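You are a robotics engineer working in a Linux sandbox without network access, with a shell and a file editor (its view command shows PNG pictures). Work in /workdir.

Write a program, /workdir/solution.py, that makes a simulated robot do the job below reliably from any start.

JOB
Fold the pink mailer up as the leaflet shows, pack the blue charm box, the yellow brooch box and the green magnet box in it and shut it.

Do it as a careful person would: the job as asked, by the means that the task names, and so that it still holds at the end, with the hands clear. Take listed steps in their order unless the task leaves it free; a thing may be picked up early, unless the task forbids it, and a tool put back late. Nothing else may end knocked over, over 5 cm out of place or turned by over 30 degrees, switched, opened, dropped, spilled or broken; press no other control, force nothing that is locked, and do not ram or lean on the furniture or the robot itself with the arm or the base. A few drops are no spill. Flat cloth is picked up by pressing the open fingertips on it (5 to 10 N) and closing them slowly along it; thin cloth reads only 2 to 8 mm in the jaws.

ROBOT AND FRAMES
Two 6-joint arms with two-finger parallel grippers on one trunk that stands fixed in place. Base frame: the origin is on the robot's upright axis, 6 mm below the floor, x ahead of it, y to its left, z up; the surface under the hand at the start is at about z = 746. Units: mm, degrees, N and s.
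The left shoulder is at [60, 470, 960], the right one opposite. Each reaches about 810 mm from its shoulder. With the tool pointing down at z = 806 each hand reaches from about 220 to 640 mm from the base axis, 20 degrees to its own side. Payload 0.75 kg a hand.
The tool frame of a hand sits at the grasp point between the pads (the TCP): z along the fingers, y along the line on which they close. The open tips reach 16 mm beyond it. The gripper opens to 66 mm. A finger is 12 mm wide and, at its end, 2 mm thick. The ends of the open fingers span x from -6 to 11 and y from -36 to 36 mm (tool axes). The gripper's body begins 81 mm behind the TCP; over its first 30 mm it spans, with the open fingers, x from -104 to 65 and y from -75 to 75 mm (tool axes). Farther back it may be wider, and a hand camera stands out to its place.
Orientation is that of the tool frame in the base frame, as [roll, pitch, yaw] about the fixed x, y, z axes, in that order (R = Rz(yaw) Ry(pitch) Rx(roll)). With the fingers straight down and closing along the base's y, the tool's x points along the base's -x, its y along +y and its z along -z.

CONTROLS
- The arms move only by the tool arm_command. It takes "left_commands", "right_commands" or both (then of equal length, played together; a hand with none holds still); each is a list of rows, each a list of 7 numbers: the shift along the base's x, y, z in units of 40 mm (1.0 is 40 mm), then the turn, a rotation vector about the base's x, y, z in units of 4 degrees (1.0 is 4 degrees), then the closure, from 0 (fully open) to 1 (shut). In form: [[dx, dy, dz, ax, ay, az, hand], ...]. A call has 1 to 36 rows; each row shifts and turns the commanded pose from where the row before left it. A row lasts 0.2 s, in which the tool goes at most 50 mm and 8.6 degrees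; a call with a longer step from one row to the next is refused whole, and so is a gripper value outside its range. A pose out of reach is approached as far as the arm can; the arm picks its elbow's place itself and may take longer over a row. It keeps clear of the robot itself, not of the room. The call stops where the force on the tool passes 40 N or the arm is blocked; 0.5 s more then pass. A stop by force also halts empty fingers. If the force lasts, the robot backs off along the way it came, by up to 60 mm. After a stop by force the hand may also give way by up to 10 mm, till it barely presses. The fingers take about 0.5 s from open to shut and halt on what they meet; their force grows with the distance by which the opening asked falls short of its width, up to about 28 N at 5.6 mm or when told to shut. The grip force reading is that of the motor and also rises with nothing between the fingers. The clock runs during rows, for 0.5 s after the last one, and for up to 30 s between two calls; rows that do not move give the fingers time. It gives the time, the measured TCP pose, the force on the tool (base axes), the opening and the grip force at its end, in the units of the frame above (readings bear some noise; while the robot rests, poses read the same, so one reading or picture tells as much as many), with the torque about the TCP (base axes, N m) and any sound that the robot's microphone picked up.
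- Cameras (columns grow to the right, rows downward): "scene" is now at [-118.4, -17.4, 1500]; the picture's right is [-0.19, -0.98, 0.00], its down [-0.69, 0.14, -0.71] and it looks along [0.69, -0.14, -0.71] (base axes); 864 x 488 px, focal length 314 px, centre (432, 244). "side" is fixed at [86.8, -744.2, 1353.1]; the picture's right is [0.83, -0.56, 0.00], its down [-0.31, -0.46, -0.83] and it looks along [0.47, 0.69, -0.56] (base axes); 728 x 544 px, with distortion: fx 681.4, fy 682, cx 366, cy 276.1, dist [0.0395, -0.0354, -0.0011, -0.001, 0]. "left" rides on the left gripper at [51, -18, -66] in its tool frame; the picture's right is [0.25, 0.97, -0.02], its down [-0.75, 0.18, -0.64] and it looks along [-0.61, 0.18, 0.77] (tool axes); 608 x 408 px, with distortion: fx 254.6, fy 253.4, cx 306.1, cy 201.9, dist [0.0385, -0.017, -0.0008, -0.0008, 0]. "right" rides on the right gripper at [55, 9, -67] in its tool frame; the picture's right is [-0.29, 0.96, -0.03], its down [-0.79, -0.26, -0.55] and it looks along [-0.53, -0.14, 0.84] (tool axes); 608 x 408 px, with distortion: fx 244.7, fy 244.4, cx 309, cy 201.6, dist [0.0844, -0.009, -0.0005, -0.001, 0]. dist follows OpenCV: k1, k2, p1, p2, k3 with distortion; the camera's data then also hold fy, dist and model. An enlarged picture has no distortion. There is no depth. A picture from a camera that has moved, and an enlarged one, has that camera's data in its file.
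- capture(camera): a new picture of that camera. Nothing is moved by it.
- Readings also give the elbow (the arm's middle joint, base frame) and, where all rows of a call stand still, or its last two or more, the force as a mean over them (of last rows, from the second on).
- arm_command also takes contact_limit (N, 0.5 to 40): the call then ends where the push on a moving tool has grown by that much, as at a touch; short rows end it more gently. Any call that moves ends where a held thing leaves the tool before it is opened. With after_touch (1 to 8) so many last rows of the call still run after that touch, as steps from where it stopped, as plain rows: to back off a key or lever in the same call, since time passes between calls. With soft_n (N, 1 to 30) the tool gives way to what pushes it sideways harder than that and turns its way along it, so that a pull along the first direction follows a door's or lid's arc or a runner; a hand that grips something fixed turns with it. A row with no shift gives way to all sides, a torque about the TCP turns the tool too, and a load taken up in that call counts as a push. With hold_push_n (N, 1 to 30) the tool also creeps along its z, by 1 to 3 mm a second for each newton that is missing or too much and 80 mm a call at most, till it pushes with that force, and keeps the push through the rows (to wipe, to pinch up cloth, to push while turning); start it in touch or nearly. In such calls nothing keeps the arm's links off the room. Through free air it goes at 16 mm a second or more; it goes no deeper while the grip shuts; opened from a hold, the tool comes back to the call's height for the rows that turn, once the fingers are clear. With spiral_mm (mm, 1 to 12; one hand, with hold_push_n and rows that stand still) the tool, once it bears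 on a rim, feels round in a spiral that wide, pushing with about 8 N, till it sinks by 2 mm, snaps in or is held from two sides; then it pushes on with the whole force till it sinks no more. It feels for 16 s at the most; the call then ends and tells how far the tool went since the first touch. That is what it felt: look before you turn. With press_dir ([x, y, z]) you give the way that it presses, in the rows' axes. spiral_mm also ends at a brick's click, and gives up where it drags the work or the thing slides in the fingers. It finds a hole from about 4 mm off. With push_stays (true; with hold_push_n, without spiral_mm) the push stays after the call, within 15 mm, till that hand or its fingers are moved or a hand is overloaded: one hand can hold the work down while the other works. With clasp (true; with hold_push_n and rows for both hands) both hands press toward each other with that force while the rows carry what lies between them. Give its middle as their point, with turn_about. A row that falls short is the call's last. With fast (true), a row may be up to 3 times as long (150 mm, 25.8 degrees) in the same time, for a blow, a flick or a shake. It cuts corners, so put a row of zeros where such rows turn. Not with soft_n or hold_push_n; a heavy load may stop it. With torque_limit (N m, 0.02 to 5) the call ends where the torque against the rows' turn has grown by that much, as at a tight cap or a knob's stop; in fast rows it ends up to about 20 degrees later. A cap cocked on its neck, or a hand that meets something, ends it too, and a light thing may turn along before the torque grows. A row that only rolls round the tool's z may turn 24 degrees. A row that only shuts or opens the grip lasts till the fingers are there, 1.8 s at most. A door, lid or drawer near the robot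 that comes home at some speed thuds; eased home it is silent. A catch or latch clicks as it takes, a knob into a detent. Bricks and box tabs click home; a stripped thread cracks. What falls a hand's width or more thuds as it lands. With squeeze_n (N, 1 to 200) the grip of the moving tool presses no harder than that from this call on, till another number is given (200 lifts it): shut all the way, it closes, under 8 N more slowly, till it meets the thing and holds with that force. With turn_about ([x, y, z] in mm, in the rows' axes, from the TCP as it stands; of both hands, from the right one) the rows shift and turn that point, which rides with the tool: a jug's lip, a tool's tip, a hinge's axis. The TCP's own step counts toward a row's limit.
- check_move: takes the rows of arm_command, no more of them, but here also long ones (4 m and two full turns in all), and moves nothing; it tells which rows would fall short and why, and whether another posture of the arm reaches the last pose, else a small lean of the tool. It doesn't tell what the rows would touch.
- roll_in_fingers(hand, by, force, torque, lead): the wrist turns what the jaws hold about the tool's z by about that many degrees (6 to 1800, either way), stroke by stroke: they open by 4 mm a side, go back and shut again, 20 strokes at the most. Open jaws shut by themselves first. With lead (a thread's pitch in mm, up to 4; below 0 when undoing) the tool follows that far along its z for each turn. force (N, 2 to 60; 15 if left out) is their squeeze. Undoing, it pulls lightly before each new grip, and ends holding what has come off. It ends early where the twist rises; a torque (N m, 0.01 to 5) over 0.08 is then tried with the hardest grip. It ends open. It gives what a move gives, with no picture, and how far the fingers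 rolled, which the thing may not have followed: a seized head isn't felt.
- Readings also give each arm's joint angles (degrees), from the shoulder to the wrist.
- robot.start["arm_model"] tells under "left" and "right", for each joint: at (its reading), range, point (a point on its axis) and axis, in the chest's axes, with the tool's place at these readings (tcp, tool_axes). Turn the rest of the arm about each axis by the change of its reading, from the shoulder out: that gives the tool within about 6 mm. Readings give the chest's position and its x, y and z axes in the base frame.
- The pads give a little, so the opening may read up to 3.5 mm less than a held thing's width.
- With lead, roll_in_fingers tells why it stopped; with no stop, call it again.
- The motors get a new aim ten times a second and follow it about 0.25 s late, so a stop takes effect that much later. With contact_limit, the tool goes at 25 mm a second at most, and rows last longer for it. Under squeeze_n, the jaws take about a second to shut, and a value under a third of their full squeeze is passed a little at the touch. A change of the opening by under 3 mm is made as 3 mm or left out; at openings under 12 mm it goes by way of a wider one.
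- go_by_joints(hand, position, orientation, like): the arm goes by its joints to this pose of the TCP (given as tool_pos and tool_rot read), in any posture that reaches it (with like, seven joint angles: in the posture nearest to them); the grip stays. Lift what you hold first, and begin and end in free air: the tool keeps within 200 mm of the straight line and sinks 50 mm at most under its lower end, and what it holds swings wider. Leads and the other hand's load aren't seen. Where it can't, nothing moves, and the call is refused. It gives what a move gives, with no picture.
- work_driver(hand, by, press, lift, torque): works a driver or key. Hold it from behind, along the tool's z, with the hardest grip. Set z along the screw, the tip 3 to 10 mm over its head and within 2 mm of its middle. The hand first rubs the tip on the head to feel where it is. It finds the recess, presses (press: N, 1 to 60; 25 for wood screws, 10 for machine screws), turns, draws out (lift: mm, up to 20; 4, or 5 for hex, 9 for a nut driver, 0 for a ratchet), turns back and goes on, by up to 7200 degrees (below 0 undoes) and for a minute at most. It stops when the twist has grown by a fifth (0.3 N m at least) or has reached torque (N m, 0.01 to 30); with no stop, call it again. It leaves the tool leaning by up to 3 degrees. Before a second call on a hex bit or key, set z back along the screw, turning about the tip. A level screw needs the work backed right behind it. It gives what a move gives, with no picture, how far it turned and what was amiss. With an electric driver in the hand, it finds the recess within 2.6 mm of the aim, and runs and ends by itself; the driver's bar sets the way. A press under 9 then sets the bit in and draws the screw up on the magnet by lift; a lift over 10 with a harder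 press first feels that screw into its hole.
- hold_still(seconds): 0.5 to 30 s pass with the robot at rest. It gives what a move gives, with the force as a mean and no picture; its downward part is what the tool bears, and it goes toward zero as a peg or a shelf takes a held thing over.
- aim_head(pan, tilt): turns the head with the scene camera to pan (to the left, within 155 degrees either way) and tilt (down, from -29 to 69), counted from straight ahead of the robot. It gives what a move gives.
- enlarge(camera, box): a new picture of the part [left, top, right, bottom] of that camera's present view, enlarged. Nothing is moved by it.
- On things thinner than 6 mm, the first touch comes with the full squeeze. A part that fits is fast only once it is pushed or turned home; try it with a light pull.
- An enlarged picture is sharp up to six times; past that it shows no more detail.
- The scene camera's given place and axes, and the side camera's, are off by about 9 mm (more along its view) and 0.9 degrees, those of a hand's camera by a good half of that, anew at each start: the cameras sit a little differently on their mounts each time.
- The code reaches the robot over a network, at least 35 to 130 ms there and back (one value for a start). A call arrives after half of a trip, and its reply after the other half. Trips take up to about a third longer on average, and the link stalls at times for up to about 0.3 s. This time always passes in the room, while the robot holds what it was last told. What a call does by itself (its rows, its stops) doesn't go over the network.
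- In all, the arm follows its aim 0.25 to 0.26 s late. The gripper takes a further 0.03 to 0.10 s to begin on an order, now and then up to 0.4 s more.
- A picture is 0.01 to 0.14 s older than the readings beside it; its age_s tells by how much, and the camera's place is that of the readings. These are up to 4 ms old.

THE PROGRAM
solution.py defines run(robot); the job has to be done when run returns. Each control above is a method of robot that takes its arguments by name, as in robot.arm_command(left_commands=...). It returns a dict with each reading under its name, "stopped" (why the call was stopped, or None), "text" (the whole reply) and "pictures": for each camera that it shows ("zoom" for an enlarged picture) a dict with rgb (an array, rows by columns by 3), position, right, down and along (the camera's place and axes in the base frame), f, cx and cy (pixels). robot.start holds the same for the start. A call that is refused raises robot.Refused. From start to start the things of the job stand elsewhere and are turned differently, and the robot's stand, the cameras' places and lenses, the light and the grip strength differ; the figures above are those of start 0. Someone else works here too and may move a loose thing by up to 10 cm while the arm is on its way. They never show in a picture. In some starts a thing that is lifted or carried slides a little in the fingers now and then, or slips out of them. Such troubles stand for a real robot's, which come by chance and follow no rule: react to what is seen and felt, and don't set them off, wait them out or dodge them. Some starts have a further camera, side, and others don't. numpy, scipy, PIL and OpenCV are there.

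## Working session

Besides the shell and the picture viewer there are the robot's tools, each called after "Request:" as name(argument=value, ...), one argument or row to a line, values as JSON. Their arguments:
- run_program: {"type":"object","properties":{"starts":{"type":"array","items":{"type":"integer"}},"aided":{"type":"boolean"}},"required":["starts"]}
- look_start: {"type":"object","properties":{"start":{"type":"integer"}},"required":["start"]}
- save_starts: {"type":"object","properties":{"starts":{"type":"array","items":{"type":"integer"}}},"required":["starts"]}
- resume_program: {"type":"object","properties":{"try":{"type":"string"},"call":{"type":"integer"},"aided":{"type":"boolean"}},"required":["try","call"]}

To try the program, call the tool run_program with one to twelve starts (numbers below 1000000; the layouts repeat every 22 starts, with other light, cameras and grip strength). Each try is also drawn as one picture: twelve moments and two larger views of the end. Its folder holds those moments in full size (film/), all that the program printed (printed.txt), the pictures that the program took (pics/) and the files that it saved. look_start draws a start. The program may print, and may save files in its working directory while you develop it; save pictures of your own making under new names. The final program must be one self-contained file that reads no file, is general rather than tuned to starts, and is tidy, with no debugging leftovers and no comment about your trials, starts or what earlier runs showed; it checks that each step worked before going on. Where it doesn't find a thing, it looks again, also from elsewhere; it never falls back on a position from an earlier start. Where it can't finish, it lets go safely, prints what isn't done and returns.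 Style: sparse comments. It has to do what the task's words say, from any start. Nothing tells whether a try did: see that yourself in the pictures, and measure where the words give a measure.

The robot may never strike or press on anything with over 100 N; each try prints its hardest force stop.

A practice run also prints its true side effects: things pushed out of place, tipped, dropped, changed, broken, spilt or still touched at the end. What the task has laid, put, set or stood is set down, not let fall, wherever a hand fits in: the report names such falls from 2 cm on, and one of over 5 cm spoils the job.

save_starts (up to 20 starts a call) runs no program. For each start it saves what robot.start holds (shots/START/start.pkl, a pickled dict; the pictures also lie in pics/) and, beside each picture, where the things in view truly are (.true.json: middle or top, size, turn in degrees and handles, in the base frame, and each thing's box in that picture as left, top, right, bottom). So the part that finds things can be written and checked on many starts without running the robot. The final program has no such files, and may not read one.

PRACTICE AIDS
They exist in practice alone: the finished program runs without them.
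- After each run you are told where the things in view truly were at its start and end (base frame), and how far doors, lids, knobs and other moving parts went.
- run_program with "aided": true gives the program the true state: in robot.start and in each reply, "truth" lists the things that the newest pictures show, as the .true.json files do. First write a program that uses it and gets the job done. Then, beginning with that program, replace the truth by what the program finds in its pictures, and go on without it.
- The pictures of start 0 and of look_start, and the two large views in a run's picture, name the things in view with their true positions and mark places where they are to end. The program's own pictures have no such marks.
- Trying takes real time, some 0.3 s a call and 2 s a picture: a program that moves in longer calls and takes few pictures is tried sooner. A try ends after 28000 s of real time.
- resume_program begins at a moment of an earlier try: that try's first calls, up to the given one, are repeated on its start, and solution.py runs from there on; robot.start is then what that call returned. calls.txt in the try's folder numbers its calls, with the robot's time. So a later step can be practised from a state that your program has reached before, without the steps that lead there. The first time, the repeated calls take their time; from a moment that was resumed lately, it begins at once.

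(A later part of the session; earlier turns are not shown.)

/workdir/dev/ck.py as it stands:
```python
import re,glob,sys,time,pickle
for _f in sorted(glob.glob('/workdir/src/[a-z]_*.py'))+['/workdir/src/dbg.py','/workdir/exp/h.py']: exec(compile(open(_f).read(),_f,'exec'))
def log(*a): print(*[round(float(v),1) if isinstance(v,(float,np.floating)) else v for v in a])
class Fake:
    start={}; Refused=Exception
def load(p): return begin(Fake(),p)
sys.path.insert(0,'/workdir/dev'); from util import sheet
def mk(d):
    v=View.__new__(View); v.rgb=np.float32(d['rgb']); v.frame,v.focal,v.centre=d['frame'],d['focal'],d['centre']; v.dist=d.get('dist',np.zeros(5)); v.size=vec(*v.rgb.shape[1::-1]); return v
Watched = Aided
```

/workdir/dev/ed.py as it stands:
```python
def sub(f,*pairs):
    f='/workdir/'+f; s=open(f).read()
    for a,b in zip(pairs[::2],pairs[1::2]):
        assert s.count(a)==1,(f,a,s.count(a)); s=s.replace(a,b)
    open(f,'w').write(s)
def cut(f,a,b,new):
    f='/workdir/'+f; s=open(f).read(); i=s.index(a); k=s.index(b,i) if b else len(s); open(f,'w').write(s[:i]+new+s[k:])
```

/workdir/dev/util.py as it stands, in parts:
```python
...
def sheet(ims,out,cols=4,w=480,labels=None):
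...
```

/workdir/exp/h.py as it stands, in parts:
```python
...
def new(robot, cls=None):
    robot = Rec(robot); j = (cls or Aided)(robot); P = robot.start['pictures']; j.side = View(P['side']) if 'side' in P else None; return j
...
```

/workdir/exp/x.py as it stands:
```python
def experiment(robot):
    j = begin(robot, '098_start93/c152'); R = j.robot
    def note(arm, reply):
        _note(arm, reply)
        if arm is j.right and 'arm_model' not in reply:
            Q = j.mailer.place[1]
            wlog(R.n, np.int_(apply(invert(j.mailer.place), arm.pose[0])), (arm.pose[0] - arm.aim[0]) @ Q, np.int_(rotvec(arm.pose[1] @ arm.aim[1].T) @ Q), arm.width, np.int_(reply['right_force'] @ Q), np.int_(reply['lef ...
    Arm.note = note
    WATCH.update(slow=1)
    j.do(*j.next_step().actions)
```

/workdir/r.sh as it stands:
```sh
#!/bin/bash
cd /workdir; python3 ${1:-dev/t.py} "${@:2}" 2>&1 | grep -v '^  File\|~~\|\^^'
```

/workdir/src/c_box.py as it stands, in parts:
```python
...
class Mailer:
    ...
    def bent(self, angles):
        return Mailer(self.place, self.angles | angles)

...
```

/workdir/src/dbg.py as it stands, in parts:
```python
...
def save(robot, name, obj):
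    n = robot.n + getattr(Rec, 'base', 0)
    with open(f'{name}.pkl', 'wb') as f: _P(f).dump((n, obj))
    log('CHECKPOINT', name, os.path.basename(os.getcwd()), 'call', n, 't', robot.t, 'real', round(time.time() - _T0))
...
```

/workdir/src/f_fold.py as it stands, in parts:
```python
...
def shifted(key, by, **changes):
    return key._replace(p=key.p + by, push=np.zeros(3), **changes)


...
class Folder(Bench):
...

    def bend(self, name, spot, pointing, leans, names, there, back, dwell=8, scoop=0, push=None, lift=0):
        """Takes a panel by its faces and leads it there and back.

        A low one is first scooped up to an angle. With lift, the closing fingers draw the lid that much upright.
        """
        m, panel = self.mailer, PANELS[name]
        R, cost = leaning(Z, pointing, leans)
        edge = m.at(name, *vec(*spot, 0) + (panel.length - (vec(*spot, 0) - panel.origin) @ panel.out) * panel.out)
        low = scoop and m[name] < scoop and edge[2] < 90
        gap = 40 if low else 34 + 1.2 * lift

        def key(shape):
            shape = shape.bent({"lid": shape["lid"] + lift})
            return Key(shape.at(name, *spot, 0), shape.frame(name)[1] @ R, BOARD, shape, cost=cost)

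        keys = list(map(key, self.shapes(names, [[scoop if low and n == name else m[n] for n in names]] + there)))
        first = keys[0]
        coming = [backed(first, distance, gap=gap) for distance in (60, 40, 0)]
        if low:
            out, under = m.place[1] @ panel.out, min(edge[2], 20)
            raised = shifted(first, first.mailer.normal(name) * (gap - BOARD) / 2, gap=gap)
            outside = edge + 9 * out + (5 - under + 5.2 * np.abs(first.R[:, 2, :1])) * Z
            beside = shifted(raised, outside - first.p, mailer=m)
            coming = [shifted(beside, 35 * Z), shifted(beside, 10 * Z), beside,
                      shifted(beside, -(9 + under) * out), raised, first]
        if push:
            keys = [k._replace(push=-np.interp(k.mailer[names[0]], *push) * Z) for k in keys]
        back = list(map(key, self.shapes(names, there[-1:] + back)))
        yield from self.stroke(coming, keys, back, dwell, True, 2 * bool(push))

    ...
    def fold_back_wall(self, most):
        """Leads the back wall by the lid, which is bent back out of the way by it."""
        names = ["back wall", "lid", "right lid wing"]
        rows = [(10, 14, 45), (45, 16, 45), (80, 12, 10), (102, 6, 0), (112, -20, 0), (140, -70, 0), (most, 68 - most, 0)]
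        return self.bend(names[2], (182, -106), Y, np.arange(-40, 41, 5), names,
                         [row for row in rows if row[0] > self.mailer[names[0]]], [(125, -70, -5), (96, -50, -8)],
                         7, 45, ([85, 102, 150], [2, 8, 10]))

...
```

```bash
cd /workdir && cat > dev/t.py <<'E'
from ed import *
sub('src/f_fold.py','scoop=0, push=None, lift=0):','scoop=0, slip=None, lift=0):',
'''        A low one is first scooped up to an angle. With lift, the closing fingers draw the lid that much upright.
''','''        A low one is first scooped up to an angle. With lift, the closing fingers draw the lid that much upright.
        With slip, the hand presses down from the upright on, and makes up for the mailer having slid that far.
''','''            shape = shape.bent({"lid": shape["lid"] + lift})
''','''            slid = np.interp(shape[names[0]], [92, 112], [0, slip or 0])
            shape = shape.bent({"lid": shape["lid"] + lift}).shifted(*-slid * m.place[1] @ X)
''','''        if push:
            keys = [k._replace(push=-np.interp(k.mailer[names[0]], *push) * Z) for k in keys]
''','''        if pressing := slip is not None:
            keys = [k._replace(push=-np.interp(k.mailer[names[0]], [85, 102, 150], [2, 8, 10]) * Z) for k in keys]
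''','2 * bool(push))','2 * pressing)','7, 45, ([85, 102, 150], [2, 8, 10]))','7, 45, np.interp(self.mailer[names[0]], [30, 75], [11, 0]))')
E
./r.sh; ./b.sh exp/h.py exp/e2.py exp/x.py; grep -n 'JOINT_LOW\b.*=\|JOINT_HIGH\b.*=' src/a_arm.py | head -3
```

```text
95:JOINT_LOW = vec(-170, -100, 35, -171, -102, -171)
96:JOINT_HIGH = vec(170, 67, 160, 171, 123, 171)
```

Request:
resume_program(
  try="098_start93",
  call=152,
  aided=true,
)

```text
start 93: the program ran to its end; ended at 436 s after 36 calls; force stops 0; side effects: mailer left inner is still touched; picture: runs/107_start93/film.png
truly, at the start (base frame, mm): pink mailer middle [306.0, -220.0, 736.0], turned -100.0 degrees; blue charm box middle [308.0, 103.0, 748.0], turned -125.0 degrees; pink mailer inside top [310.0, -221.0, 738.0], turned -100.0 degrees; yellow brooch box middle [350.0, 237.0, 748.0], turned 151.0 degrees; green magnet box middle [330.0, 182.0, 748.0], turned -22.0 degrees; pink mailer back wall middle [393.0, -236.0, 736.0], turned to -0.0 degrees (shut 90.0, open 0.0); white order tray middle [330.0, 182.0, 741.0], turned -23.0 degrees; pink mailer left back ear middle [411.0, -122.0, 736.0], turned to 0.0 degrees (shut 90.0, open 0.0); pink mailer left outer wall middle [328.0, -97.0, 736.0], turned to -0.0 degrees (shut 90.0, open 0.0); pink mailer lid middle [478.0, -251.0, 736.0], turned to -0.0 degrees (shut 90.0, open 0.0); pink mailer left inner wall middle [340.0, -29.0, 736.0], turned to 0.0 degrees (shut 90.0, open 0.0); pink mailer right back ear middle [371.0, -349.0, 736.0], turned to 0.0 degrees (shut 90.0, open 0.0); pink mailer front wall middle [219.0, -205.0, 736.0], turned to 0.0 degrees (shut 90.0, open 0.0); pink mailer left lid wing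 middle [496.0, -147.0, 736.0], turned to 0.0 degrees (shut 90.0, open 0.0); pink mailer left wall top middle [334.0, -63.0, 736.0], turned to 0.0 degrees (shut 90.0, open 0.0); pink mailer right outer wall middle [284.0, -343.0, 736.0], turned to -0.0 degrees (shut 90.0, open 0.0)
truly, at the end (base frame, mm): pink mailer middle [361.0, -256.0, 737.0], turned -119.0 degrees; blue charm box middle [308.0, 103.0, 748.0], turned -125.0 degrees; pink mailer inside top [365.0, -258.0, 738.0], turned -119.0 degrees; yellow brooch box middle [350.0, 237.0, 748.0], turned 151.0 degrees; green magnet box middle [330.0, 182.0, 748.0], turned -22.0 degrees; pink mailer left inner wall middle [456.0, -87.0, 736.0], turned to 0.4 degrees (shut 90.0, open 0.0); pink mailer left wall top middle [439.0, -116.0, 736.0], turned to 0.1 degrees (shut 90.0, open 0.0); pink mailer right lid wing middle [405.0, -402.0, 831.0], turned to -1.6 degrees (shut 90.0, open 0.0); pink mailer left outer wall middle [422.0, -147.0, 737.0], turned to -0.7 degrees (shut 90.0, open 0.0); pink mailer left front ear middle [362.0, -126.0, 767.0], turned to -10.7 degrees (shut 90.0, open 0.0); pink mailer right back ear middle [370.0, -389.0, 765.0], turned to -30.3 degrees (shut 90.0, open 0.0); pink mailer left back ear middle [479.0, -195.0, 765.0], turned to -31.3 degrees (shut 90.0, open 0.0); pink mailer lid middle [456.0, -309.0, 832.0], turned to -46.2 degrees (shut 90.0, open 0.0); pink mailer tuck flap middle [514.0, -342.0, 881.0], turned to 0.5 degrees (shut 90.0, open 0.0); pink mailer left lid wing middle [507.0, -217.0, 833.0], turned to 1.4 degrees (shut 90.0, open 0.0); pink mailer right wall top middle [283.0, -396.0, 736.0], turned to 0.0 degrees (shut 90.0, open 0.0)
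truly, parts that move: pink mailer back wall turns from 90 (shut) to 0 (open) degrees: -0 at the start, -0.3 to 105.1 on the way, 81.1 at the end; pink mailer left back ear turns from 90 (shut) to 0 (open) degrees: 0 at the start, -59.1 to 1.3 on the way, -31.3 at the end; pink mailer left outer wall turns from 90 (shut) to 0 (open) degrees: -0 at the start, -8.3 to 1.7 on the way, -0.7 at the end; pink mailer lid turns from 90 (shut) to 0 (open) degrees: -0 at the start, -92.3 to 16.8 on the way, -46.2 at the end; pink mailer left inner wall turns from 90 (shut) to 0 (open) degrees: 0 at the start, 0 to 3.9 on the way, 0.4 at the end; pink mailer right back ear turns from 90 (shut) to 0 (open) degrees: 0 at the start, -57.2 to 0.5 on the way, -30.3 at the end; pink mailer front wall turns from 90 (shut) to 0 (open) degrees: 0 at the start, 0 to 87.5 on the way, 87.5 at the end; pink mailer left lid wing turns from 90 (shut) to 0 (open) degrees: 0 at the start, 0 to 1.4 on the way, 1.4 at the end
```

```bash
cd /workdir; d=$(ls -d runs/* | tail -1); cut -c1-200 $d/w.txt | tr -s ' ' | sed -n '14,44p'; cut -c1-200 $d/log.txt | head -5
```

```text
14 [ 57 -104 122] [-3.4 1.4 -3.4] [0 1 0] 2.1 [-5 3 3] [ 2 0 24] [72, 17, 6, 0, None] [ 362 -256 739] 0 [-18 14 149 99 60 16]
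15 [ 40 -105 121] [-1.8 0.5 -4.4] [0 1 0] 1.8 [3 3 2] [ 2 0 23] [None, 17, 1, 0, None] [ 361 -256 738] 1 [-18 14 152 99 61 5]
16 [ 17 -105 119] [-0.9 0.5 -2.8] [0 0 0] 1.8 [ 6 5 -3] [ 2 -1 23] [None, 14, -4, 0, None] [ 361 -256 739] 2 [-17 13 156 100 62 -8]
17 [ 18 -106 120] [-0.3 -0.5 -2.5] [-1 0 0] 1.8 [-1 7 0] [ 2 -1 26] [None, 8, -4, 0, None] [ 361 -256 740] 2 [-18 12 154 97 61 0]
18 [ 21 -106 121] [ 1.9 -0.9 -2.2] [0 0 0] 2.1 [-4 3 14] [ 2 0 22] [None, 3, -3, 0, None] [ 361 -256 740] 2 [-18 12 152 93 62 6]
19 [ 23 -107 121] [ 4. -1.1 -1. ] [ 0 -1 0] 2.1 [-2 1 13] [ 2 -1 23] [None, -3, -2, 0, None] [ 361 -256 740] 2 [-19 13 151 90 62 13]
20 [ 23 -106 120] [ 4.2 -0.6 1. ] [ 0 -1 0] 2.1 [-4 0 19] [ 2 0 22] [None, -12, -2, 0, None] [ 361 -256 740] 2 [-19 14 149 88 63 18]
21 [ 21 -106 117] [ 3. -0.1 1.2] [0 0 0] 1.8 [-7 1 22] [ 2 0 22] [None, -27, -3, 0, None] [ 361 -256 739] 2 [-19 16 148 86 64 23]
22 [ 16 -105 110] [-1.5 0.3 -1.5] [0 0 0] 1.8 [-5 4 15] [ 2 0 22] [None, -45, -4, -2, None] [ 361 -256 739] 2 [-19 18 147 84 65 28]
23 [ 14 -105 102] [-3.7 0.6 -3.7] [0 0 0] 1.8 [-6 6 14] [ 2 0 23] [None, -59, -4, -2, None] [ 361 -256 739] 2 [-19 20 146 82 65 32]
24 [ 14 -105 96] [-3.8 0.6 -3.8] [0 0 0] 2.1 [-7 5 14] [ 1 0 23] [None, -70, -4, -4, None] [ 361 -256 739] 2 [-19 23 144 80 66 36]
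25 [ 11 -104 87] [2. 1. 7.9] [0 0 0] 2.1 [ 0 2 20] [ 2 0 22] [None, -81, -4, -21, None] [ 361 -256 740] 2 [-19 25 144 81 66 34]
26 [ 9 -104 80] [0.5 1.3 0.5] [0 0 0] 2.4 [-5 5 22] [ 2 0 22] [None, -90, -5, -44, None] [ 361 -256 740] 2 [-19 27 144 82 66 33]
28 [ 7 -104 83] [-1.8 1.7 3.3] [0 0 0] 2.1 [-2 -2 -1] [ 3 0 24] [None, -86, -4, -49, None] [ 361 -256 740] 2 [-19 27 144 82 67 33]
29 [ 15 -105 90] [-1.3 1. 3.2] [0 0 0] 1.8 [-4 0 -1] [ 2 0 24] [None, -79, -4, -30, None] [ 361 -256 740] 2 [-20 27 141 78 69 39]
30 [ 24 -105 95] [-1.1 0.6 2. ] [0 0 0] 1.8 [-6 1 7] [ 2 0 24] [None, -74, -5, -30, None] [ 361 -256 739] 1 [-20 27 137 75 72 45]
31 [ 35 -105 100] [-0.7 0. 1.2] [0 0 0] 1.8 [-4 1 6] [ 2 0 26] [None, -68, -6, -30, None] [ 361 -256 739] 1 [-20 29 134 73 74 50]
32 [ 47 -105 103] [ 0.1 -0.1 0.8] [0 0 0] 1.8 [-6 -1 5] [ 2 0 24] [None, -61, -7, -30, None] [ 361 -256 738] 1 [-21 30 130 71 77 55]
33 [ 59 -106 106] [ 0.5 -0.4 0.1] [0 0 0] 1.8 [-5 0 3] [ 2 0 26] [105, -54, -8, -30, None] [ 361 -256 738] 1 [-21 32 126 69 80 60]
34 [ 74 -106 107] [-1.1 -0.3 -0.1] [0 0 0] 1.8 [-7 0 4] [ 3 0 25] [94, -46, -9, -30, None] [ 361 -256 738] 0 [-21 35 121 68 83 65]
35 [ 91 -106 106] [-2. -0.5 -0.6] [0 0 0] 1.8 [-9 0 3] [ 3 -1 25] [81, -37, -11, -30, None] [ 361 -256 740] 0 [-21 38 115 67 86 69]
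36 [ 113 -145 116] [-0. 0.3 0.1] [0 0 0] 26.1 [-3 1 -3] [ 2 -1 25] [None, -46, -2, -30, None] [ 361 -256 737] 0 [-27 38 111 62 90 71]
   plan r 50@-82 50@-82:87[2/37 fing(498,-502,19)] 50@-82 56@-139 65@-118 67@-106 71@-98 78@-92
```

```bash
cd /workdir && sed -i 's/\[30, 75\], \[11, 0\]/[30, 75], [12, 0]/' src/f_fold.py; grep -v 'gripped\|rocked\|   hold\|   stop\|^   !' runs/098_start92/log.txt | sed 's/ \[[^]]* is [^]]*\]//g; s/ [LR][a-z]*=-\?[0-9] / /g; s/ [LR][a-z]*=-\?[0-9] / /g' | uniq | cut -c1-120 | awk '!/^>/ || $0!=p {print} /^>/ {p=$0}' | sed -n '1,42p;72,200p'
```

```text
cal right 9 [0.8 1.1 1.5 0.8 1.4 0.6 1.2 0.7 1.1] [10.3 -3.2  7.7  0.1 -0.1  0.6 -0.5  0.1  0.2  2.3 -1.9  5.8 -0.3  1.9
M0 [-16.2  -3.4   0. ]
  c28 49s/50 (368,-172) y-17 Ri=2
  place front wall 343.42 [ 368.2 -171.6    0. ] -16.62
cal left 9 [0.7 0.4 0.8 1.  0.8 0.9 0.7 0.9 0.7] [16.8  0.7  7.9 -0.2  0.   0.1 -1.4 -0.2  0.6  2.5  1.8 -1.   0.   0.1 
  c49 97s/108 (368,-172) y-17 Ri=2
> prise the front wall
  c56 111s/128 (368,-172) y-17 Ri=2
  c87 187s/259 (369,-172) y-16 F=4 Rt=-2 Ri=2
TROUBLE the right arm was stopped in row 7 (right hand): the force on the tool passed its limit at 40 N (the readings ar
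  c119 267s/388 (368,-168) y-16 F=6 Ri=2
  place front wall 301.44 [ 400. -285.    0.] -20.0
   drag 0.06 [-0.6, 0.6, 0.5] [-0.7 -3.3  1. ] [   0. -126.    3.]
  c128 298s/435 (370,-257) y-10 F=6 Ri=3
  place front wall 301.44 [ 400. -285.    0.] -20.0
   drag -0.11 [5.8, 7.7, 7.9] [-0.9 -1.7  0.7] [   0. -126.    3.]
  c138 328s/489 (372,-266) y-8 F=6 Ri=3 ERR [ 2.1 -0.3]
  place front wall 301.44 [ 400. -285.    0.] -20.0
   drag -0.09 [0.7, 3.2, 4.6] [ 0.2 -2.7  0.7] [   0. -126.    3.]
  c148 360s/543 (374,-262) y-8 F=6 Rbe=-2 Ri=3
  place front wall 301.44 [ 400. -285.    0.] -20.0
   drag -0.01 [-4.2, 2.2, 1.6] [-1.3 -4.1  1. ] [  -0. -126.    3.]
  c158 391s/595 (375,-261) y-9 F=6 Rbe=-2 Ri=3
  c166 406s/615 (375,-261) y-9 F=6 Rbe=-2 Ri=3
  c197 482s/754 (375,-261) y-9 F=21 Rbe=-2 Ri=3
> raise the front wall
TROUBLE the hand has no clear way
  c202 494s/771 (375,-261) y-9 F=20 Rbe=-2 Ri=3
  place front wall 146.91 [ 370. -255.    0.] 22.0
TROUBLE the right arm was stopped in row 23 (right hand): the force on the tool passed its limit at 40 N (the readings a
  c212 522s/816 (376,-255) y10 F=21 Rbe=-2 Ri=3
  place front wall 138.47 [ 370. -255.    0.] 22.0
   drag 0.01 [-13.7, -0.3, 20.0] [-0.1  0.5  0.9] [   0. -126.    3.]
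  c221 547s/865 (376,-256) y19 F=21 Rbe=-2 Ri=3
  place front wall -1.04 [ 376.4 -256.2    0. ] 19.43
  c228 562s/885 (377,-256) y19 F=21 Rbe=-2 Ri=3
  c240 596s/989 (381,-257) y21 F=72 B=2 lid=-2 tuck=7 Ri=3 ERR [ 2.1 -2.2]
> crease the front wall
  c253 636s/1068 (380,-256) y21 B=2 lid=-2 tuck=7 Lfe=-17 Rfe=-15 Ri=3
> prise the lid
  place back wall 12.04 [ 360. -190.    0.] -12.0
  c257 648s/1091 (374,-248) y21 B=2 lid=-2 Lfe=-17 Rfe=-15 Ri=3
  c469 1246s/2170 (402,-98) y-156 lid=-64 tuck=23 Lfe=-13 Lbe=-41 Li=18 ag 0.82 0.95
  place left side 60.51 [402.4 -97.7   0. ] -156.08
  c476 1262s/2191 (402,-98) y-156 lid=-64 tuck=22 Lfe=-13 Lbe=-41 Li=18 ag 0.84 0.95
  c488 1294s/2257 (402,-98) y-156 lid=-62 tuck=23 Lfe=-13 Li=14 ag 0.83 0.93 ERR [-2.  -0.1]
  c500 1331s/2334 (405,-96) y-157 lid=-61 tuck=27 Lfe=-13 Lbe=94 Li=14 Lw=11 ag 0.75 0.88
> fold the left front ear
  c512 1369s/2410 (403,-96) y-156 lid=-60 tuck=26 Lfe=87 Lbe=94 Li=14 Lw=11 ag 0.75 0.90
> raise the left outer wall
  c524 1400s/2471 (405,-97) y-156 lid=-60 tuck=26 Lfe=87 Lbe=94 Lo=50 Li=16 Lw=11 ag 0.76 0.86
> roll the left inner wall in
  c536 1430s/2532 (404,-96) y-156 lid=-60 tuck=23 ag 0.72 0.90
> fold the left lid wing
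  place lid's flaps 330.31 [ 430. -140.    0.] -150.0
  c540 1443s/2554 (400,-90) y-155 lid=-58 tuck=20 ag 0.79 0.92
  c552 1463s/2582 (432,-145) y-145 lid=-58 tuck=19 ag 0.79 0.89
  place lid's flaps 202.16 [ 430. -140.    0.] -150.0
  c564 1486s/2614 (433,-145) y-144 lid=-58 tuck=19 ag 0.79 0.89
  place lid's flaps 210.71 [ 430. -140.    0.] -150.0
  c576 1508s/2647 (431,-145) y-144 lid=-56 tuck=16 Rw=3
  place lid's flaps 186.86 [ 431.  -145.3    0. ] -144.5
  c583 1525s/2671 (432,-145) y-145 lid=-56 tuck=14 ag 0.79 0.93
  c595 1562s/2745 (432,-143) y-143 lid=-57 tuck=-11 Lw=88 ag 0.79 0.94
> fold the right lid wing
TROUBLE the hand has no clear way
  c600 1572s/2760 (427,-139) y-143 lid=-57 tuck=-8 Lw=88
  place lid's flaps 224.62 [ 430. -140.    0.] -150.0
  c612 1594s/2789 (431,-147) y-144 lid=-57 tuck=-7 Lw=88
  place lid's flaps 224.62 [ 430. -140.    0.] -150.0
  c624 1616s/2819 (432,-147) y-144 lid=-57 tuck=-6 Lw=88
  place lid's flaps 224.62 [ 430. -140.    0.] -150.0
  c636 1638s/2849 (431,-147) y-145 lid=-57 tuck=-5 Lw=88
  place lid's flaps 224.62 [ 430. -140.    0.] -150.0
  c648 1660s/2880 (431,-146) y-145 lid=-57 tuck=-5 Lw=88
  c655 1672s/2896 (431,-145) y-145 lid=-57 tuck=-5 Lw=88 ag 0.82 0.93
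TROUBLE the hand has no clear way
  c660 1681s/2909 (426,-140) y-145 lid=-57 tuck=-6 Lw=88
  place lid's flaps 224.62 [ 430. -140.    0.] -150.0
  c672 1704s/2940 (430,-145) y-144 lid=-57 tuck=-5 Lw=88
  place lid's flaps 228.01 [ 430. -140.    0.] -150.0
  c684 1726s/2970 (432,-146) y-145 lid=-57 tuck=-4 Lw=88
  place lid's flaps 228.01 [ 430. -140.    0.] -150.0
  c696 1747s/3001 (430,-146) y-144 lid=-57 tuck=-3 Lw=88 ag 0.84 0.91
  place lid's flaps 228.01 [ 430. -140.    0.] -150.0
  c708 1770s/3031 (432,-145) y-144 lid=-57 tuck=-3 Lw=88 ag 0.83 0.91
  c715 1782s/3048 (432,-145) y-145 lid=-57 tuck=-3 Lw=89 ag 0.81 0.92
TROUBLE the hand has no clear way
  c720 1791s/3062 (428,-139) y-144 lid=-57 tuck=-3 Lw=88
  place lid's flaps 219.31 [ 430. -140.    0.] -150.0
  c732 1814s/3093 (432,-145) y-145 lid=-57 tuck=-2 Lw=88 ag 0.84 0.92
  place lid's flaps 219.31 [ 430. -140.    0.] -150.0
  c744 1836s/3124 (431,-146) y-144 lid=-57 tuck=-2 Lw=88 ag 0.83 0.91
  place lid's flaps 228.01 [ 430. -140.    0.] -150.0
  c756 1858s/3154 (431,-145) y-144 lid=-57 Lw=88 ag 0.83 0.90
  place lid's flaps 231.6 [ 431.4 -145.     0. ] -144.25
  c763 1874s/3175 (431,-144) y-144 lid=-57 Lw=88 ag 0.81 0.91
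   plan r 52@-170 52@-170:262[2/37 rail(159,-145,130)] 40@-170 30@-136 34@-123 40@-119:46 34@-124 29@-143
  c776 1917s/3265 (433,-143) y-143 lid=-54 Lw=89 Rw=87 ag 0.81 0.83
> fold the tuck flap
  c788 1955s/3338 (432,-141) y-143 lid=-54 tuck=59 Lw=87 Rw=86 ag 0.85 0.81
> look for the boxes
  c792 1964s/3349 (427,-136) y-143 lid=-54 tuck=59 Lw=87 Rw=86
   boxes [-113 -251  -62   42] [ -44 -305   52   42] [-161 -187   50   42]
  c797 1967s/3366 (427,-136) y-143 lid=-54 tuck=59 Lw=87 Rw=86
> pack the green magnet box
   seen [-1.3 -0.3  0. ] [66.5 43.1 17.9] [66.  42.8 17.8]
   felt 1.51
   width 42.5 42.78 [-2.1 -3.7 -6.5]
   boxes [-113 -252  -62   42] [10 48 -1 42] [-161 -188   50   42]
  c818 2020s/3433 (428,-136) y-143 lid=-55 tuck=60 Lw=87 Rw=86
> hand the blue charm box over
   seen [ 0.5 -0.6  0. ] [66.5 43.1 17.9] [65.6 42.6 17.7]
   felt 0.68
   width 41.4 42.56 [-0.6  0.5 -0.6]
   boxes [  56 -174   54   42] [11 48 -1 42] [-161 -188   50   42]
  c839 2064s/3486 (428,-136) y-143 lid=-55 tuck=60 Lw=87 Rw=87
> pack the blue charm box
   seen [-1.4  0.4  0. ] [64.5 41.8 17.4] [65.  42.2 17.5]
   felt -18.03
   width 27.8 42.17 [-3.7  4.2  6.8]
TROUBLE the blue charm box is not between the fingers
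TROUBLE the blue charm box cannot be found
```

View /workdir/runs/098_start92/film.png

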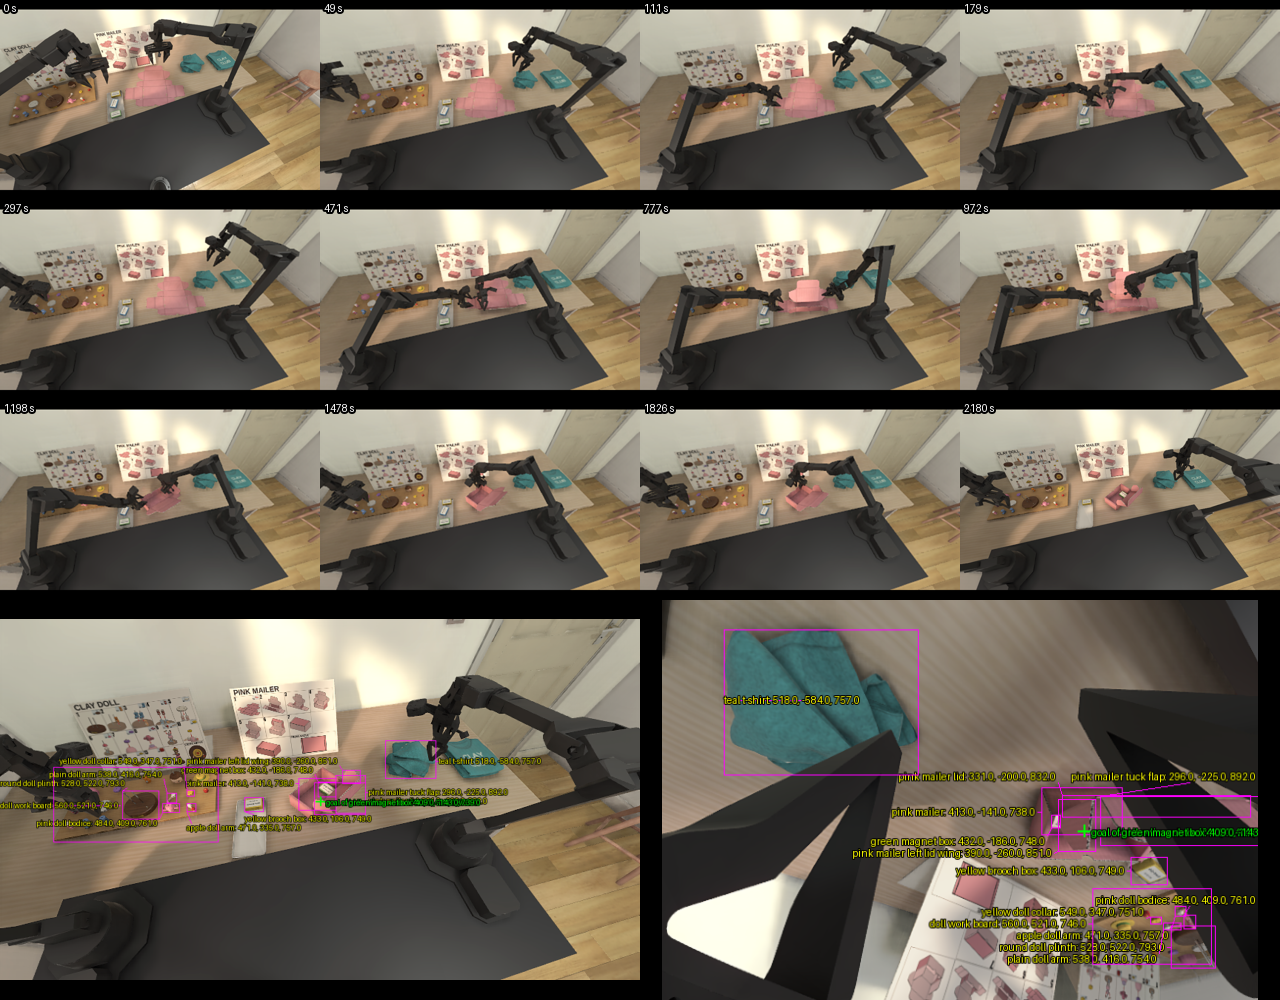

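```bash
cd /workdir && sed -n '/^class Clutter/,/^class Bench/p' src/d_plan.py | head -75; ls runs/098_start92 | grep '^[mb]' | tr '\n' ' '; cat > dev/t.py <<'E'
from ck import *
ms=sorted(glob.glob('runs/098_start92/m*.png')); bs=sorted(glob.glob('runs/098_start92/b*.pkl'))
sheet(ms[:2]+ms[-1:],'/tmp/a.png',3,520)
sheet([pickle.load(open(b,'rb'))['rgb'] for b in bs[-7:-6]+bs[-2:]],'/tmp/b.png',3,520)
a,b=Image.open('/tmp/a.png'),Image.open('/tmp/b.png'); o=Image.new('RGB',(a.width,a.height+b.height)); o.paste(a,(0,0)); o.paste(b,(0,a.height)); o.save('/tmp/a.png')
E
./r.sh
```

```text
class Clutter:
    """How far each spot of the table lies from the sharp edges of the things on it."""
    CORNER, STEP, SHAPE, HEIGHT = vec(60, -900), 3, (260, 520), 18

    def __init__(self):
        self.marks = np.zeros(self.SHAPE, np.uint8)
        self.eye = self.map = None

    def look(self, view, mailer):
        level = np.log(view.rgb + 20)
        edges = np.abs(blur(level, 0.9) - blur(level, 2.2)).mean(axis=2)
        marks = np.uint8(edges > np.clip(2.5 * np.median(edges), 0.017, 0.03))
        _, labels, stats, _ = cv2.connectedComponentsWithStats(marks)
        marks &= stats[labels, cv2.CC_STAT_AREA] > 120
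        pixels = view.grid(self.CORNER, self.SHAPE, self.STEP, 4)
        self.marks = np.where(view.inside(pixels), sample(marks, pixels), self.marks)
        self.eye = view.frame[0]
        self.erase(*(mailer.cloud([name]) for name in PANELS))

    def erase(self, *bodies):
        self.marks, eye = self.marks.copy(), self.eye
        for points in bodies:
            hull = cv2.convexHull(self.cells(eye + (points - eye) * (eye[2] - 4) / (eye[2] - points[:, 2:]))[:, ::-1].copy())
            cv2.polylines(cv2.fillConvexPoly(self.marks, hull, 0), [hull], True, 0, 5)
        self.map = cv2.distanceTransform(1 - self.marks, cv2.DIST_L2, 3) * self.STEP
        return self

    def cells(self, points):
        return np.int32(np.clip((points[..., :2] - self.CORNER) / self.STEP + 0.5, 0, np.subtract(self.SHAPE, 1)))

    def room(self, points):
        cells = self.cells(points)
        return np.hypot(self.map[cells[..., 0], cells[..., 1]], np.clip(points[..., 2] - self.HEIGHT, 0, None))


def way_of(key, i):
    return Way(np.broadcast_to(key.p, key.R.shape[:2])[i], key.R[i], key.gap, key.push)


def fan(axis, step=6):
    """All hand orientations that close along this axis."""
    z = unit(np.cross(axis, vec(0.3, 0.5, 0.8)))
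    z = unit(axis * axis[2] - Z + 1e-6 * z)
    R = about(axis, np.arange(0, 360, step)) @ np.column_stack([np.cross(axis, z), axis, z])
    return np.concatenate([R, R @ rz(180)])


def hand_balls(arm, gap):
    """The hand as balls: centre, radius and the clearance wished for."""
    balls = []
    for back in (7, 13, 20, 28, 37, 47, 59, 73):
        r, y = 0.75 + 0.167 * back, gap / 2 + 1.25 + 0.27 * min(back, 66)
        for x in np.linspace(r - 5.2 - 0.367 * min(back, 68), 5.2 + 0.23 * back - r, 3):
            balls += [(x, s * y, -back, r, back / 7 - 3) for s in (1, -1)]
    balls += [(-3.5, y, -102, 18, 10) for y in range(-60, 61, 20)]
    balls += [(-16, 0, -124, 28, 12), (-60, 0, -133, 26, 12), (-96, 0, -133, 27, 12), (50, 14 * arm.side, -96, 15, 10),
              (0, 0, -170, 36, 15), (0, 0, -212, 38, 15)]
    return np.array(balls + [(x, 0, -4, 24, 10) for x in (-20, 20) if arm.loaded])


def arm_balls(arm, q, gap):
    balls = hand_balls(arm, gap)
    p, R, _, places = chain(q + arm.zeros, arm.side)
    hand = p[..., None, :] + (balls[:, :3] + TIP) @ np.swapaxes(R, -1, -2)
    t = vec(0.17, 0.34, 0.5)[:, None]
    forearm = places[..., 3:4, :] * (1 - t) + places[..., 2:3, :] * t
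    return (apply(arm.base, np.concatenate([hand, forearm], -2)),
            np.r_[balls[:, 3], 32, 32, 32], np.r_[balls[:, 4], 15, 15, 15])


def deck_room(arm, points):
    x, _, z = np.moveaxis(apply(invert(arm.base), points), -1, 0)
    return np.maximum(x - DECK_FRONT, z - DECK_TOP) - arm.wary


b796.pkl b797.pkl b817.pkl b818.pkl b838.pkl b839.pkl b855.pkl b856.pkl b857.pkl b858.pkl b859.pkl b860.pkl b861.pkl b863.pkl b865.pkl b869.pkl b870.pkl b871.pkl b872.pkl b873.pkl b874.pkl b875.pkl b877.pkl b879.pkl b883.pkl b884.pkl b885.pkl b886.pkl b887.pkl b888.pkl b889.pkl b891.pkl b893.pkl m006.png m007.png m797.png m818.png m839.png m856.png m870.png m884.png 
```

View /tmp/a.png

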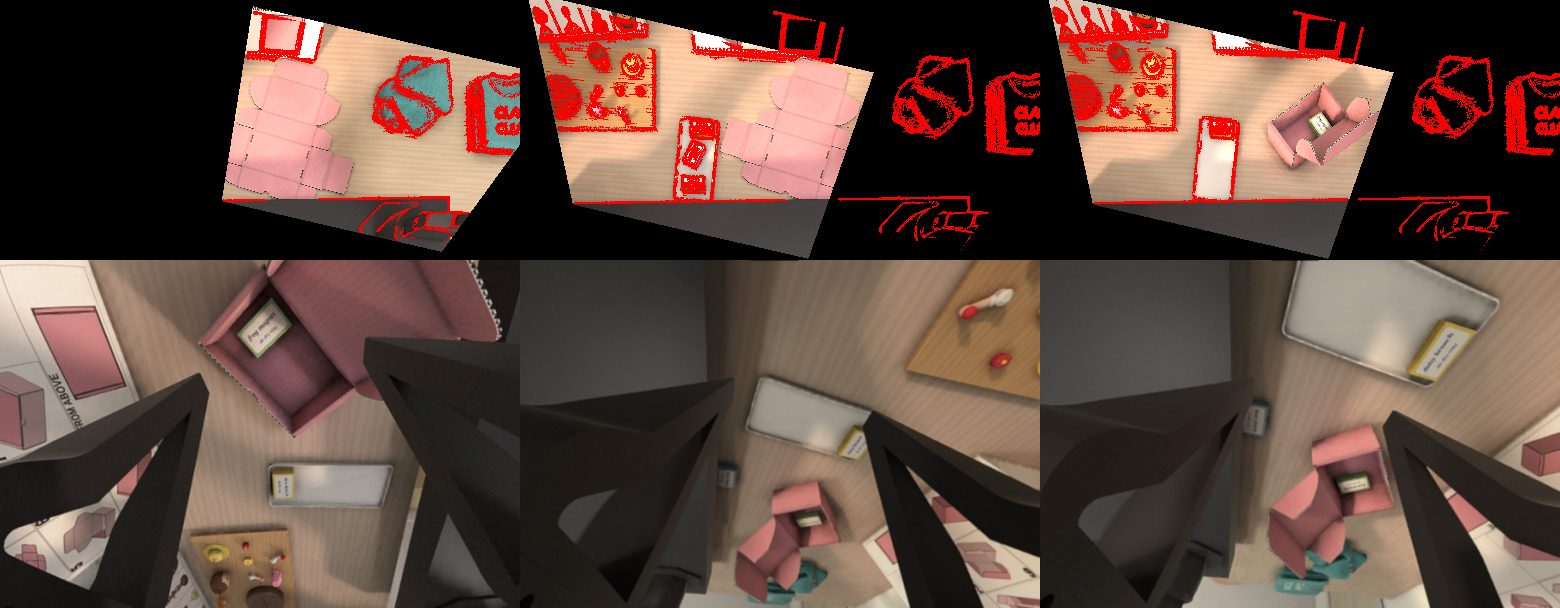

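```bash
cd /workdir && cat src/g_pack.py; sed -n '839,855p' runs/098_start92/calls.txt | tr '\n' ';'; grep -n '^DECK\|DECK_FRONT.*=' src/*.py
```

```text
# ---------------------------------------------------------------- packing

ROW = 3  # the boxes lie in a row this far behind the middle of the mailer's bottom
HUES = {"blue charm box": 206, "yellow brooch box": 54, "green magnet box": 111}
LABEL, BOX = vec(58, 34.3, 0), vec(65.4, 42.4, 17.6)
LABEL_HEIGHT = 21
GRIP_DEPTH = 8.5  # deeper fingers could catch the rim of the tray


class Item(namedtuple("Item", "place size")):
    """A small box; the x axis of its place runs along it."""

    def corners(self):
        return apply(self.place, (np.indices((2, 2, 2)).reshape(3, -1).T - [0.5, 0.5, -0.2]) * self.size)


def chroma(rgb):
    return np.log(rgb + 12) @ np.float32([[1, 0], [-0.5, 0.866], [-0.5, -0.866]])


def label_rim(offset):
    """Points along the four sides of a box's label, this far outside it, and the sides' normals."""
    normals = np.array([X, -X, Y, -Y])[:, None]
    along = np.cross(normals, Z) * np.linspace(-0.38, 0.38, 12)[:, None]
    return (normals / 2 + along) * LABEL + normals * offset, normals + 0 * along


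def spot_labels(view, hue):
    """Rough places of the most likely white labels with a border of this hue."""
    step, corner, shape, reach = 1.5, vec(130, -550), (360, 680), 27
    colour = chroma(view.plan(corner, shape, step, LABEL_HEIGHT)) @ np.float32(rz(hue)[:2, :2])
    colour -= blur(colour, 40) / 2
    strength = cv2.dilate(colour[..., 0] - 0.7 * np.abs(colour[..., 1]), np.ones((3, 3)))
    best, yaws = np.zeros((2, *shape))
    for yaw in range(0, 180, 6):
        kernels = np.zeros((4, 2 * reach + 1, 2 * reach + 1), np.float32)
        for offset in (-4.5, 2.3):
            i, j, _ = np.int32(np.round(label_rim(offset)[0] @ rz(yaw).T / step + reach)).T
            kernels[np.arange(4), i, j] = np.sign(offset) / len(i)
        score = np.min([cv2.filter2D(strength, -1, blur(kernel, 0.7)) for kernel in kernels], axis=0)
        yaws[score > best], best = yaw, np.maximum(best, score)
    peaks = np.argwhere((best == cv2.dilate(best, np.ones((15, 15)))) & (best > 0.02))
    return [(vec(*corner + step * cell, 0), rz(yaws[tuple(cell)]))
            for cell in sorted(peaks, key=lambda cell: -best[tuple(cell)])[:6]]


def match_label(view, hue, place, least=0.7):
    """The box of this hue whose label lies near that place, if at least that share of its rim is seen."""
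    rgb = blur(view.rgb, 0.7)
    colour = chroma(rgb) @ np.float32(rz(hue)[:2, :2])
    points, normals = (a.reshape(-1, 3) for a in label_rim(0))

    def pixels(x, offset=0):
        rim = (points * (1 + x[3]) + offset * normals) @ rz(x[2]).T
        return view.project(apply(place, rim + (x[0], x[1], LABEL_HEIGHT)))

    x = np.zeros(4)
    for span in (7, 4, 2):
        inward = pixels(x, -1) - pixels(x)
        scale = min(6, np.linalg.norm(inward, axis=1).mean())
        found, size = find_steps(colour[..., 0], pixels(x), unit(inward), np.ceil(span * scale) + 1)
        shown = view.inside(found) & view.inside(pixels(x))
        fit = least_squares(lambda x: ((pixels(x) - found) * unit(inward)).sum(1) * shown / scale, x,
                            loss="cauchy", f_scale=span / 4, max_nfev=20)
        x = fit.x
    if shown.mean() < least:
        return None
    tinge, stray, *shade = np.concatenate([(sample(image, pixels(x, 2.2)[None]) - sample(image, pixels(x, -3)[None]))[0].T
                                           for image in (colour, np.log(rgb + 12))])
    fitting = shown & (np.abs(fit.fun) < 1) & (size > 0.03) & (tinge > 1.5 * np.abs(stray))
    LAST[:] = [*apply(place, x[:3] * [1, 1, 0])[:2], fitting.mean(), x[3], shown.mean(), 0, np.median(tinge[shown]), np.median(np.max(shade, axis=0)[shown]), np.median(np.min(shade, axis=0)[shown])]
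    if fitting.mean() < least or abs(x[3]) > 0.2:
        return None
    if np.median(tinge[fitting]) < 0.08 or np.median(np.max(shade, axis=0)[fitting]) > 0.05:
        return None
    return Item(compose(place, (x[:3] * [1, 1, 0], rz(x[2]))), BOX * (1 + x[3]))


def find_box(view, hue):
    return next(filter(None, (match_label(view, hue, place) for place in spot_labels(view, hue))), None)


def feel(arm, way):
    """How far the surface under the fingertips lies above this pose."""
    arm.move([way._replace(p=way.p + 14 * Z)], 50, True)
    felt = 0
    for _ in range(3):
        arm.move([way._replace(p=way.p + felt * Z, push=-4 * Z)], 20)
        felt, before = arm.pose[0][2] - way.p[2], felt
        if felt > before - 1:
            break
    return felt


class Packer(Folder):
    def slot(self, v):
        return compose(self.mailer.place, (vec(ROW, v, 0), np.eye(3)))

    def carry(self, arm, name, goal, shove=0):
        """Takes a box by its long sides and sets it down at the goal. One finger then shoves it on sideways."""
        item, (R, cost) = self.items[name], leaning(Y, -Z, np.arange(-42, 43, 7))
        tilt, flip, i = np.array(np.meshgrid([0, -8, 8], [0, 180], range(len(R)))).reshape(3, -1)
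        (_, width, height), out = item.size, goal[1] @ Y * np.sign(shove)
        corner, depth = 5.2 * np.abs(R[i, 2, :1]) * Z, (GRIP_DEPTH + np.abs(tilt)[:, None] / 3) * Z
        top = Key(item.place[0] + (BOARD + height) * Z + corner, item.place[1] @ about(X, tilt) @ R[i], 0, self.mailer,
                  cost=5 * cost[i] + 3 * np.abs(tilt))
        take = shifted(top, -depth, gap=width + 12)
        put = Key(goal[0] + (height + 2) * Z + corner - depth, goal[1] @ rz(flip) @ R[i], width + 6, self.mailer)
        over, above, leaving = backed(take, 50), shifted(put, 95 * Z), [put]
        for angle, distance in ((16, 0), (25, abs(shove) + 3)) if shove else ():
            T = about(np.cross(out, Z), angle)
            leaving.append(put._replace(p=put.p + distance * out + (T @ out - out) * put.gap / 2, R=T @ put.R))
        leaving.append(shifted(leaving[-1], 85 * Z - 15 * out))
        pick = yield from self.choose(arm, [over, take, shifted(take, 40 * Z), above] + leaving, leaps=(2,))

        def bear(key, speed, free=True):
            arm.move([pick(key._replace(gap=arm.gap))], speed, free)
            if abs(arm.width - width) > 8:
                raise Trouble(f"the {name} is not between the fingers")

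        self.travel(arm, pick(over))
        if not (seen := match_label(hand_view(arm), HUES[name], item.place, 0.5)):
            raise Moved(f"the {name} has moved")
        log('   seen', seen.place[0] - item.place[0], seen.size, item.size)
        error = seen.place[0] - item.place[0]
        error += feel(arm, pick(shifted(top, error))) * Z
        log('   felt', error[2])
        take = shifted(take, error)
        arm.move([pick(shifted(take, 17 * Z, gap=gap)) for gap in (0, take.gap)], 30, True)
        arm.move([pick(take)], 30)
        arm.squeeze = 9
        arm.grip(width - 18)
        self.peek("gripped")
        log('   width', arm.width, width, arm.pose[0] - pick(take).p)
        bear(shifted(take, 40 * Z), 40)
        arm.loaded = pick(take._replace(gap=arm.gap))
        self.approach(arm, pick(above._replace(gap=arm.gap)))
        bear(above, 60)
        bear(shifted(put, 24 * Z), 60)
        bear(put._replace(push=-2 * Z), 25, False)
        self.peek("put")
        arm.squeeze, arm.loaded = 200, None
        arm.grip(put.gap)
        arm.move(map(pick, leaving[:-1]), 20)
        self.peek("shoved")
        arm.move(map(pick, leaving[-1:]), 60, True)

    def nudge(self, arm, name, goal):
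        """Slides a box with both fingertips pressed on its top."""
        (p, Q), (R, cost), yaws = self.items[name].place, leaning(X, -Z, np.arange(-30, 31, 6)), np.arange(-40, 41, 20)
        R, cost = np.concatenate(rz(yaws)[:, None] @ R), np.concatenate(np.abs(yaws)[:, None] + 5 * cost)
        swing = wrap(rotvec(goal[1] @ Q.T)[2], 180)
        top = (BOARD + self.items[name].size[2] + 5.2 * np.abs(R[:, 2, :1])) * Z
        keys = [Key(at + top, rz(angle) @ Q @ R, 40, self.mailer, -5 * Z, cost) for at, angle in ((p, 0), (goal[0], swing))]
        keys = [shifted(keys[0], z * Z) for z in (75, 10, 0)] + keys + [shifted(keys[1], z * Z) for z in (0, 75)]
        ways = list(map((yield from self.choose(arm, keys)), keys))
        self.approach(arm, ways[0])
        arm.move(ways[1:2], 60, True)
        arm.move(ways[2:5], 12)
        self.peek("nudged")
        arm.move(ways[5:], 60, True)

    def relay(self, name, spot, *onward):
        """The left hand puts a box on a spot from which the right hand is to carry it onward."""
        twin, item = copy(self), self.items[name]
        twin.items, twin.clutter = {name: item._replace(place=spot)}, copy(self.clutter).erase(item.corners())
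        price = next(action := self.carry(self.left, name, spot))
        yield price._replace(cost=max(price.cost, next(twin.carry(self.right, name, *onward)).cost - 50))
        next(action, None)

    def free_spots(self, name):
        """Places on the table that both hands reach."""
        item = self.items[name]
        clutter, mailer = copy(self.clutter).erase(item.corners()), cKDTree(self.mailer.cloud()[:, :2])
        x, y, yaw = np.mgrid[280:521:8, -120:201:8, 0:180:15].reshape(3, -1)
        p, R = np.c_[x, y, 0 * x].astype(float), rz(yaw)
        footprint = np.mgrid[-3:4, -3:4, 0:1].reshape(3, -1).T * (item.size + [0, 14, 0]) / 6
        room = clutter.room(p[:, None] + footprint @ np.swapaxes(R, 1, 2)).min(1)
        ranks = 3 * np.clip(9 - room, 0, None) ** 2 + np.clip(75 - mailer.query(p[:, :2])[0], 0, None) ** 2 / 8
        for arm, reach in ((self.left, 130), (self.right, 80)):
            away = (p - arm.shoulder) * [1, 1, 0]
            lean = reach * np.abs((unit(away) * R[..., 0]).sum(1))
            ranks += np.clip(np.linalg.norm(away, axis=1) - lean - 500, 0, None) ** 2 / 100
        for _ in range(8):
            i = ranks.argmin()
            yield p[i], R[i]
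            ranks += 40 * np.exp(-((p - p[i]) ** 2).sum(1) / 1600 - wrap(yaw - yaw[i], 180) ** 2 / 900)


839 2068.0 s enlarge;840 2072.4 s arm_command;841 2072.5 s capture;842 2074.7 s arm_command;843 2076.6 s arm_command;844 2078.2 s arm_command;845 2079.8 s arm_command;846 2082.4 s arm_command;847 2084.2 s arm_command;848 2089.6 s arm_command;849 2092.0 s arm_command;850 2093.1 s arm_command;851 2095.1 s arm_command;852 2098.1 s arm_command;853 2098.2 s enlarge;854 2098.3 s enlarge;855 2099.1 s enlarge;src/d_plan.py:3:DECK_FRONT, DECK_TOP = 182, 850  # base frame
```

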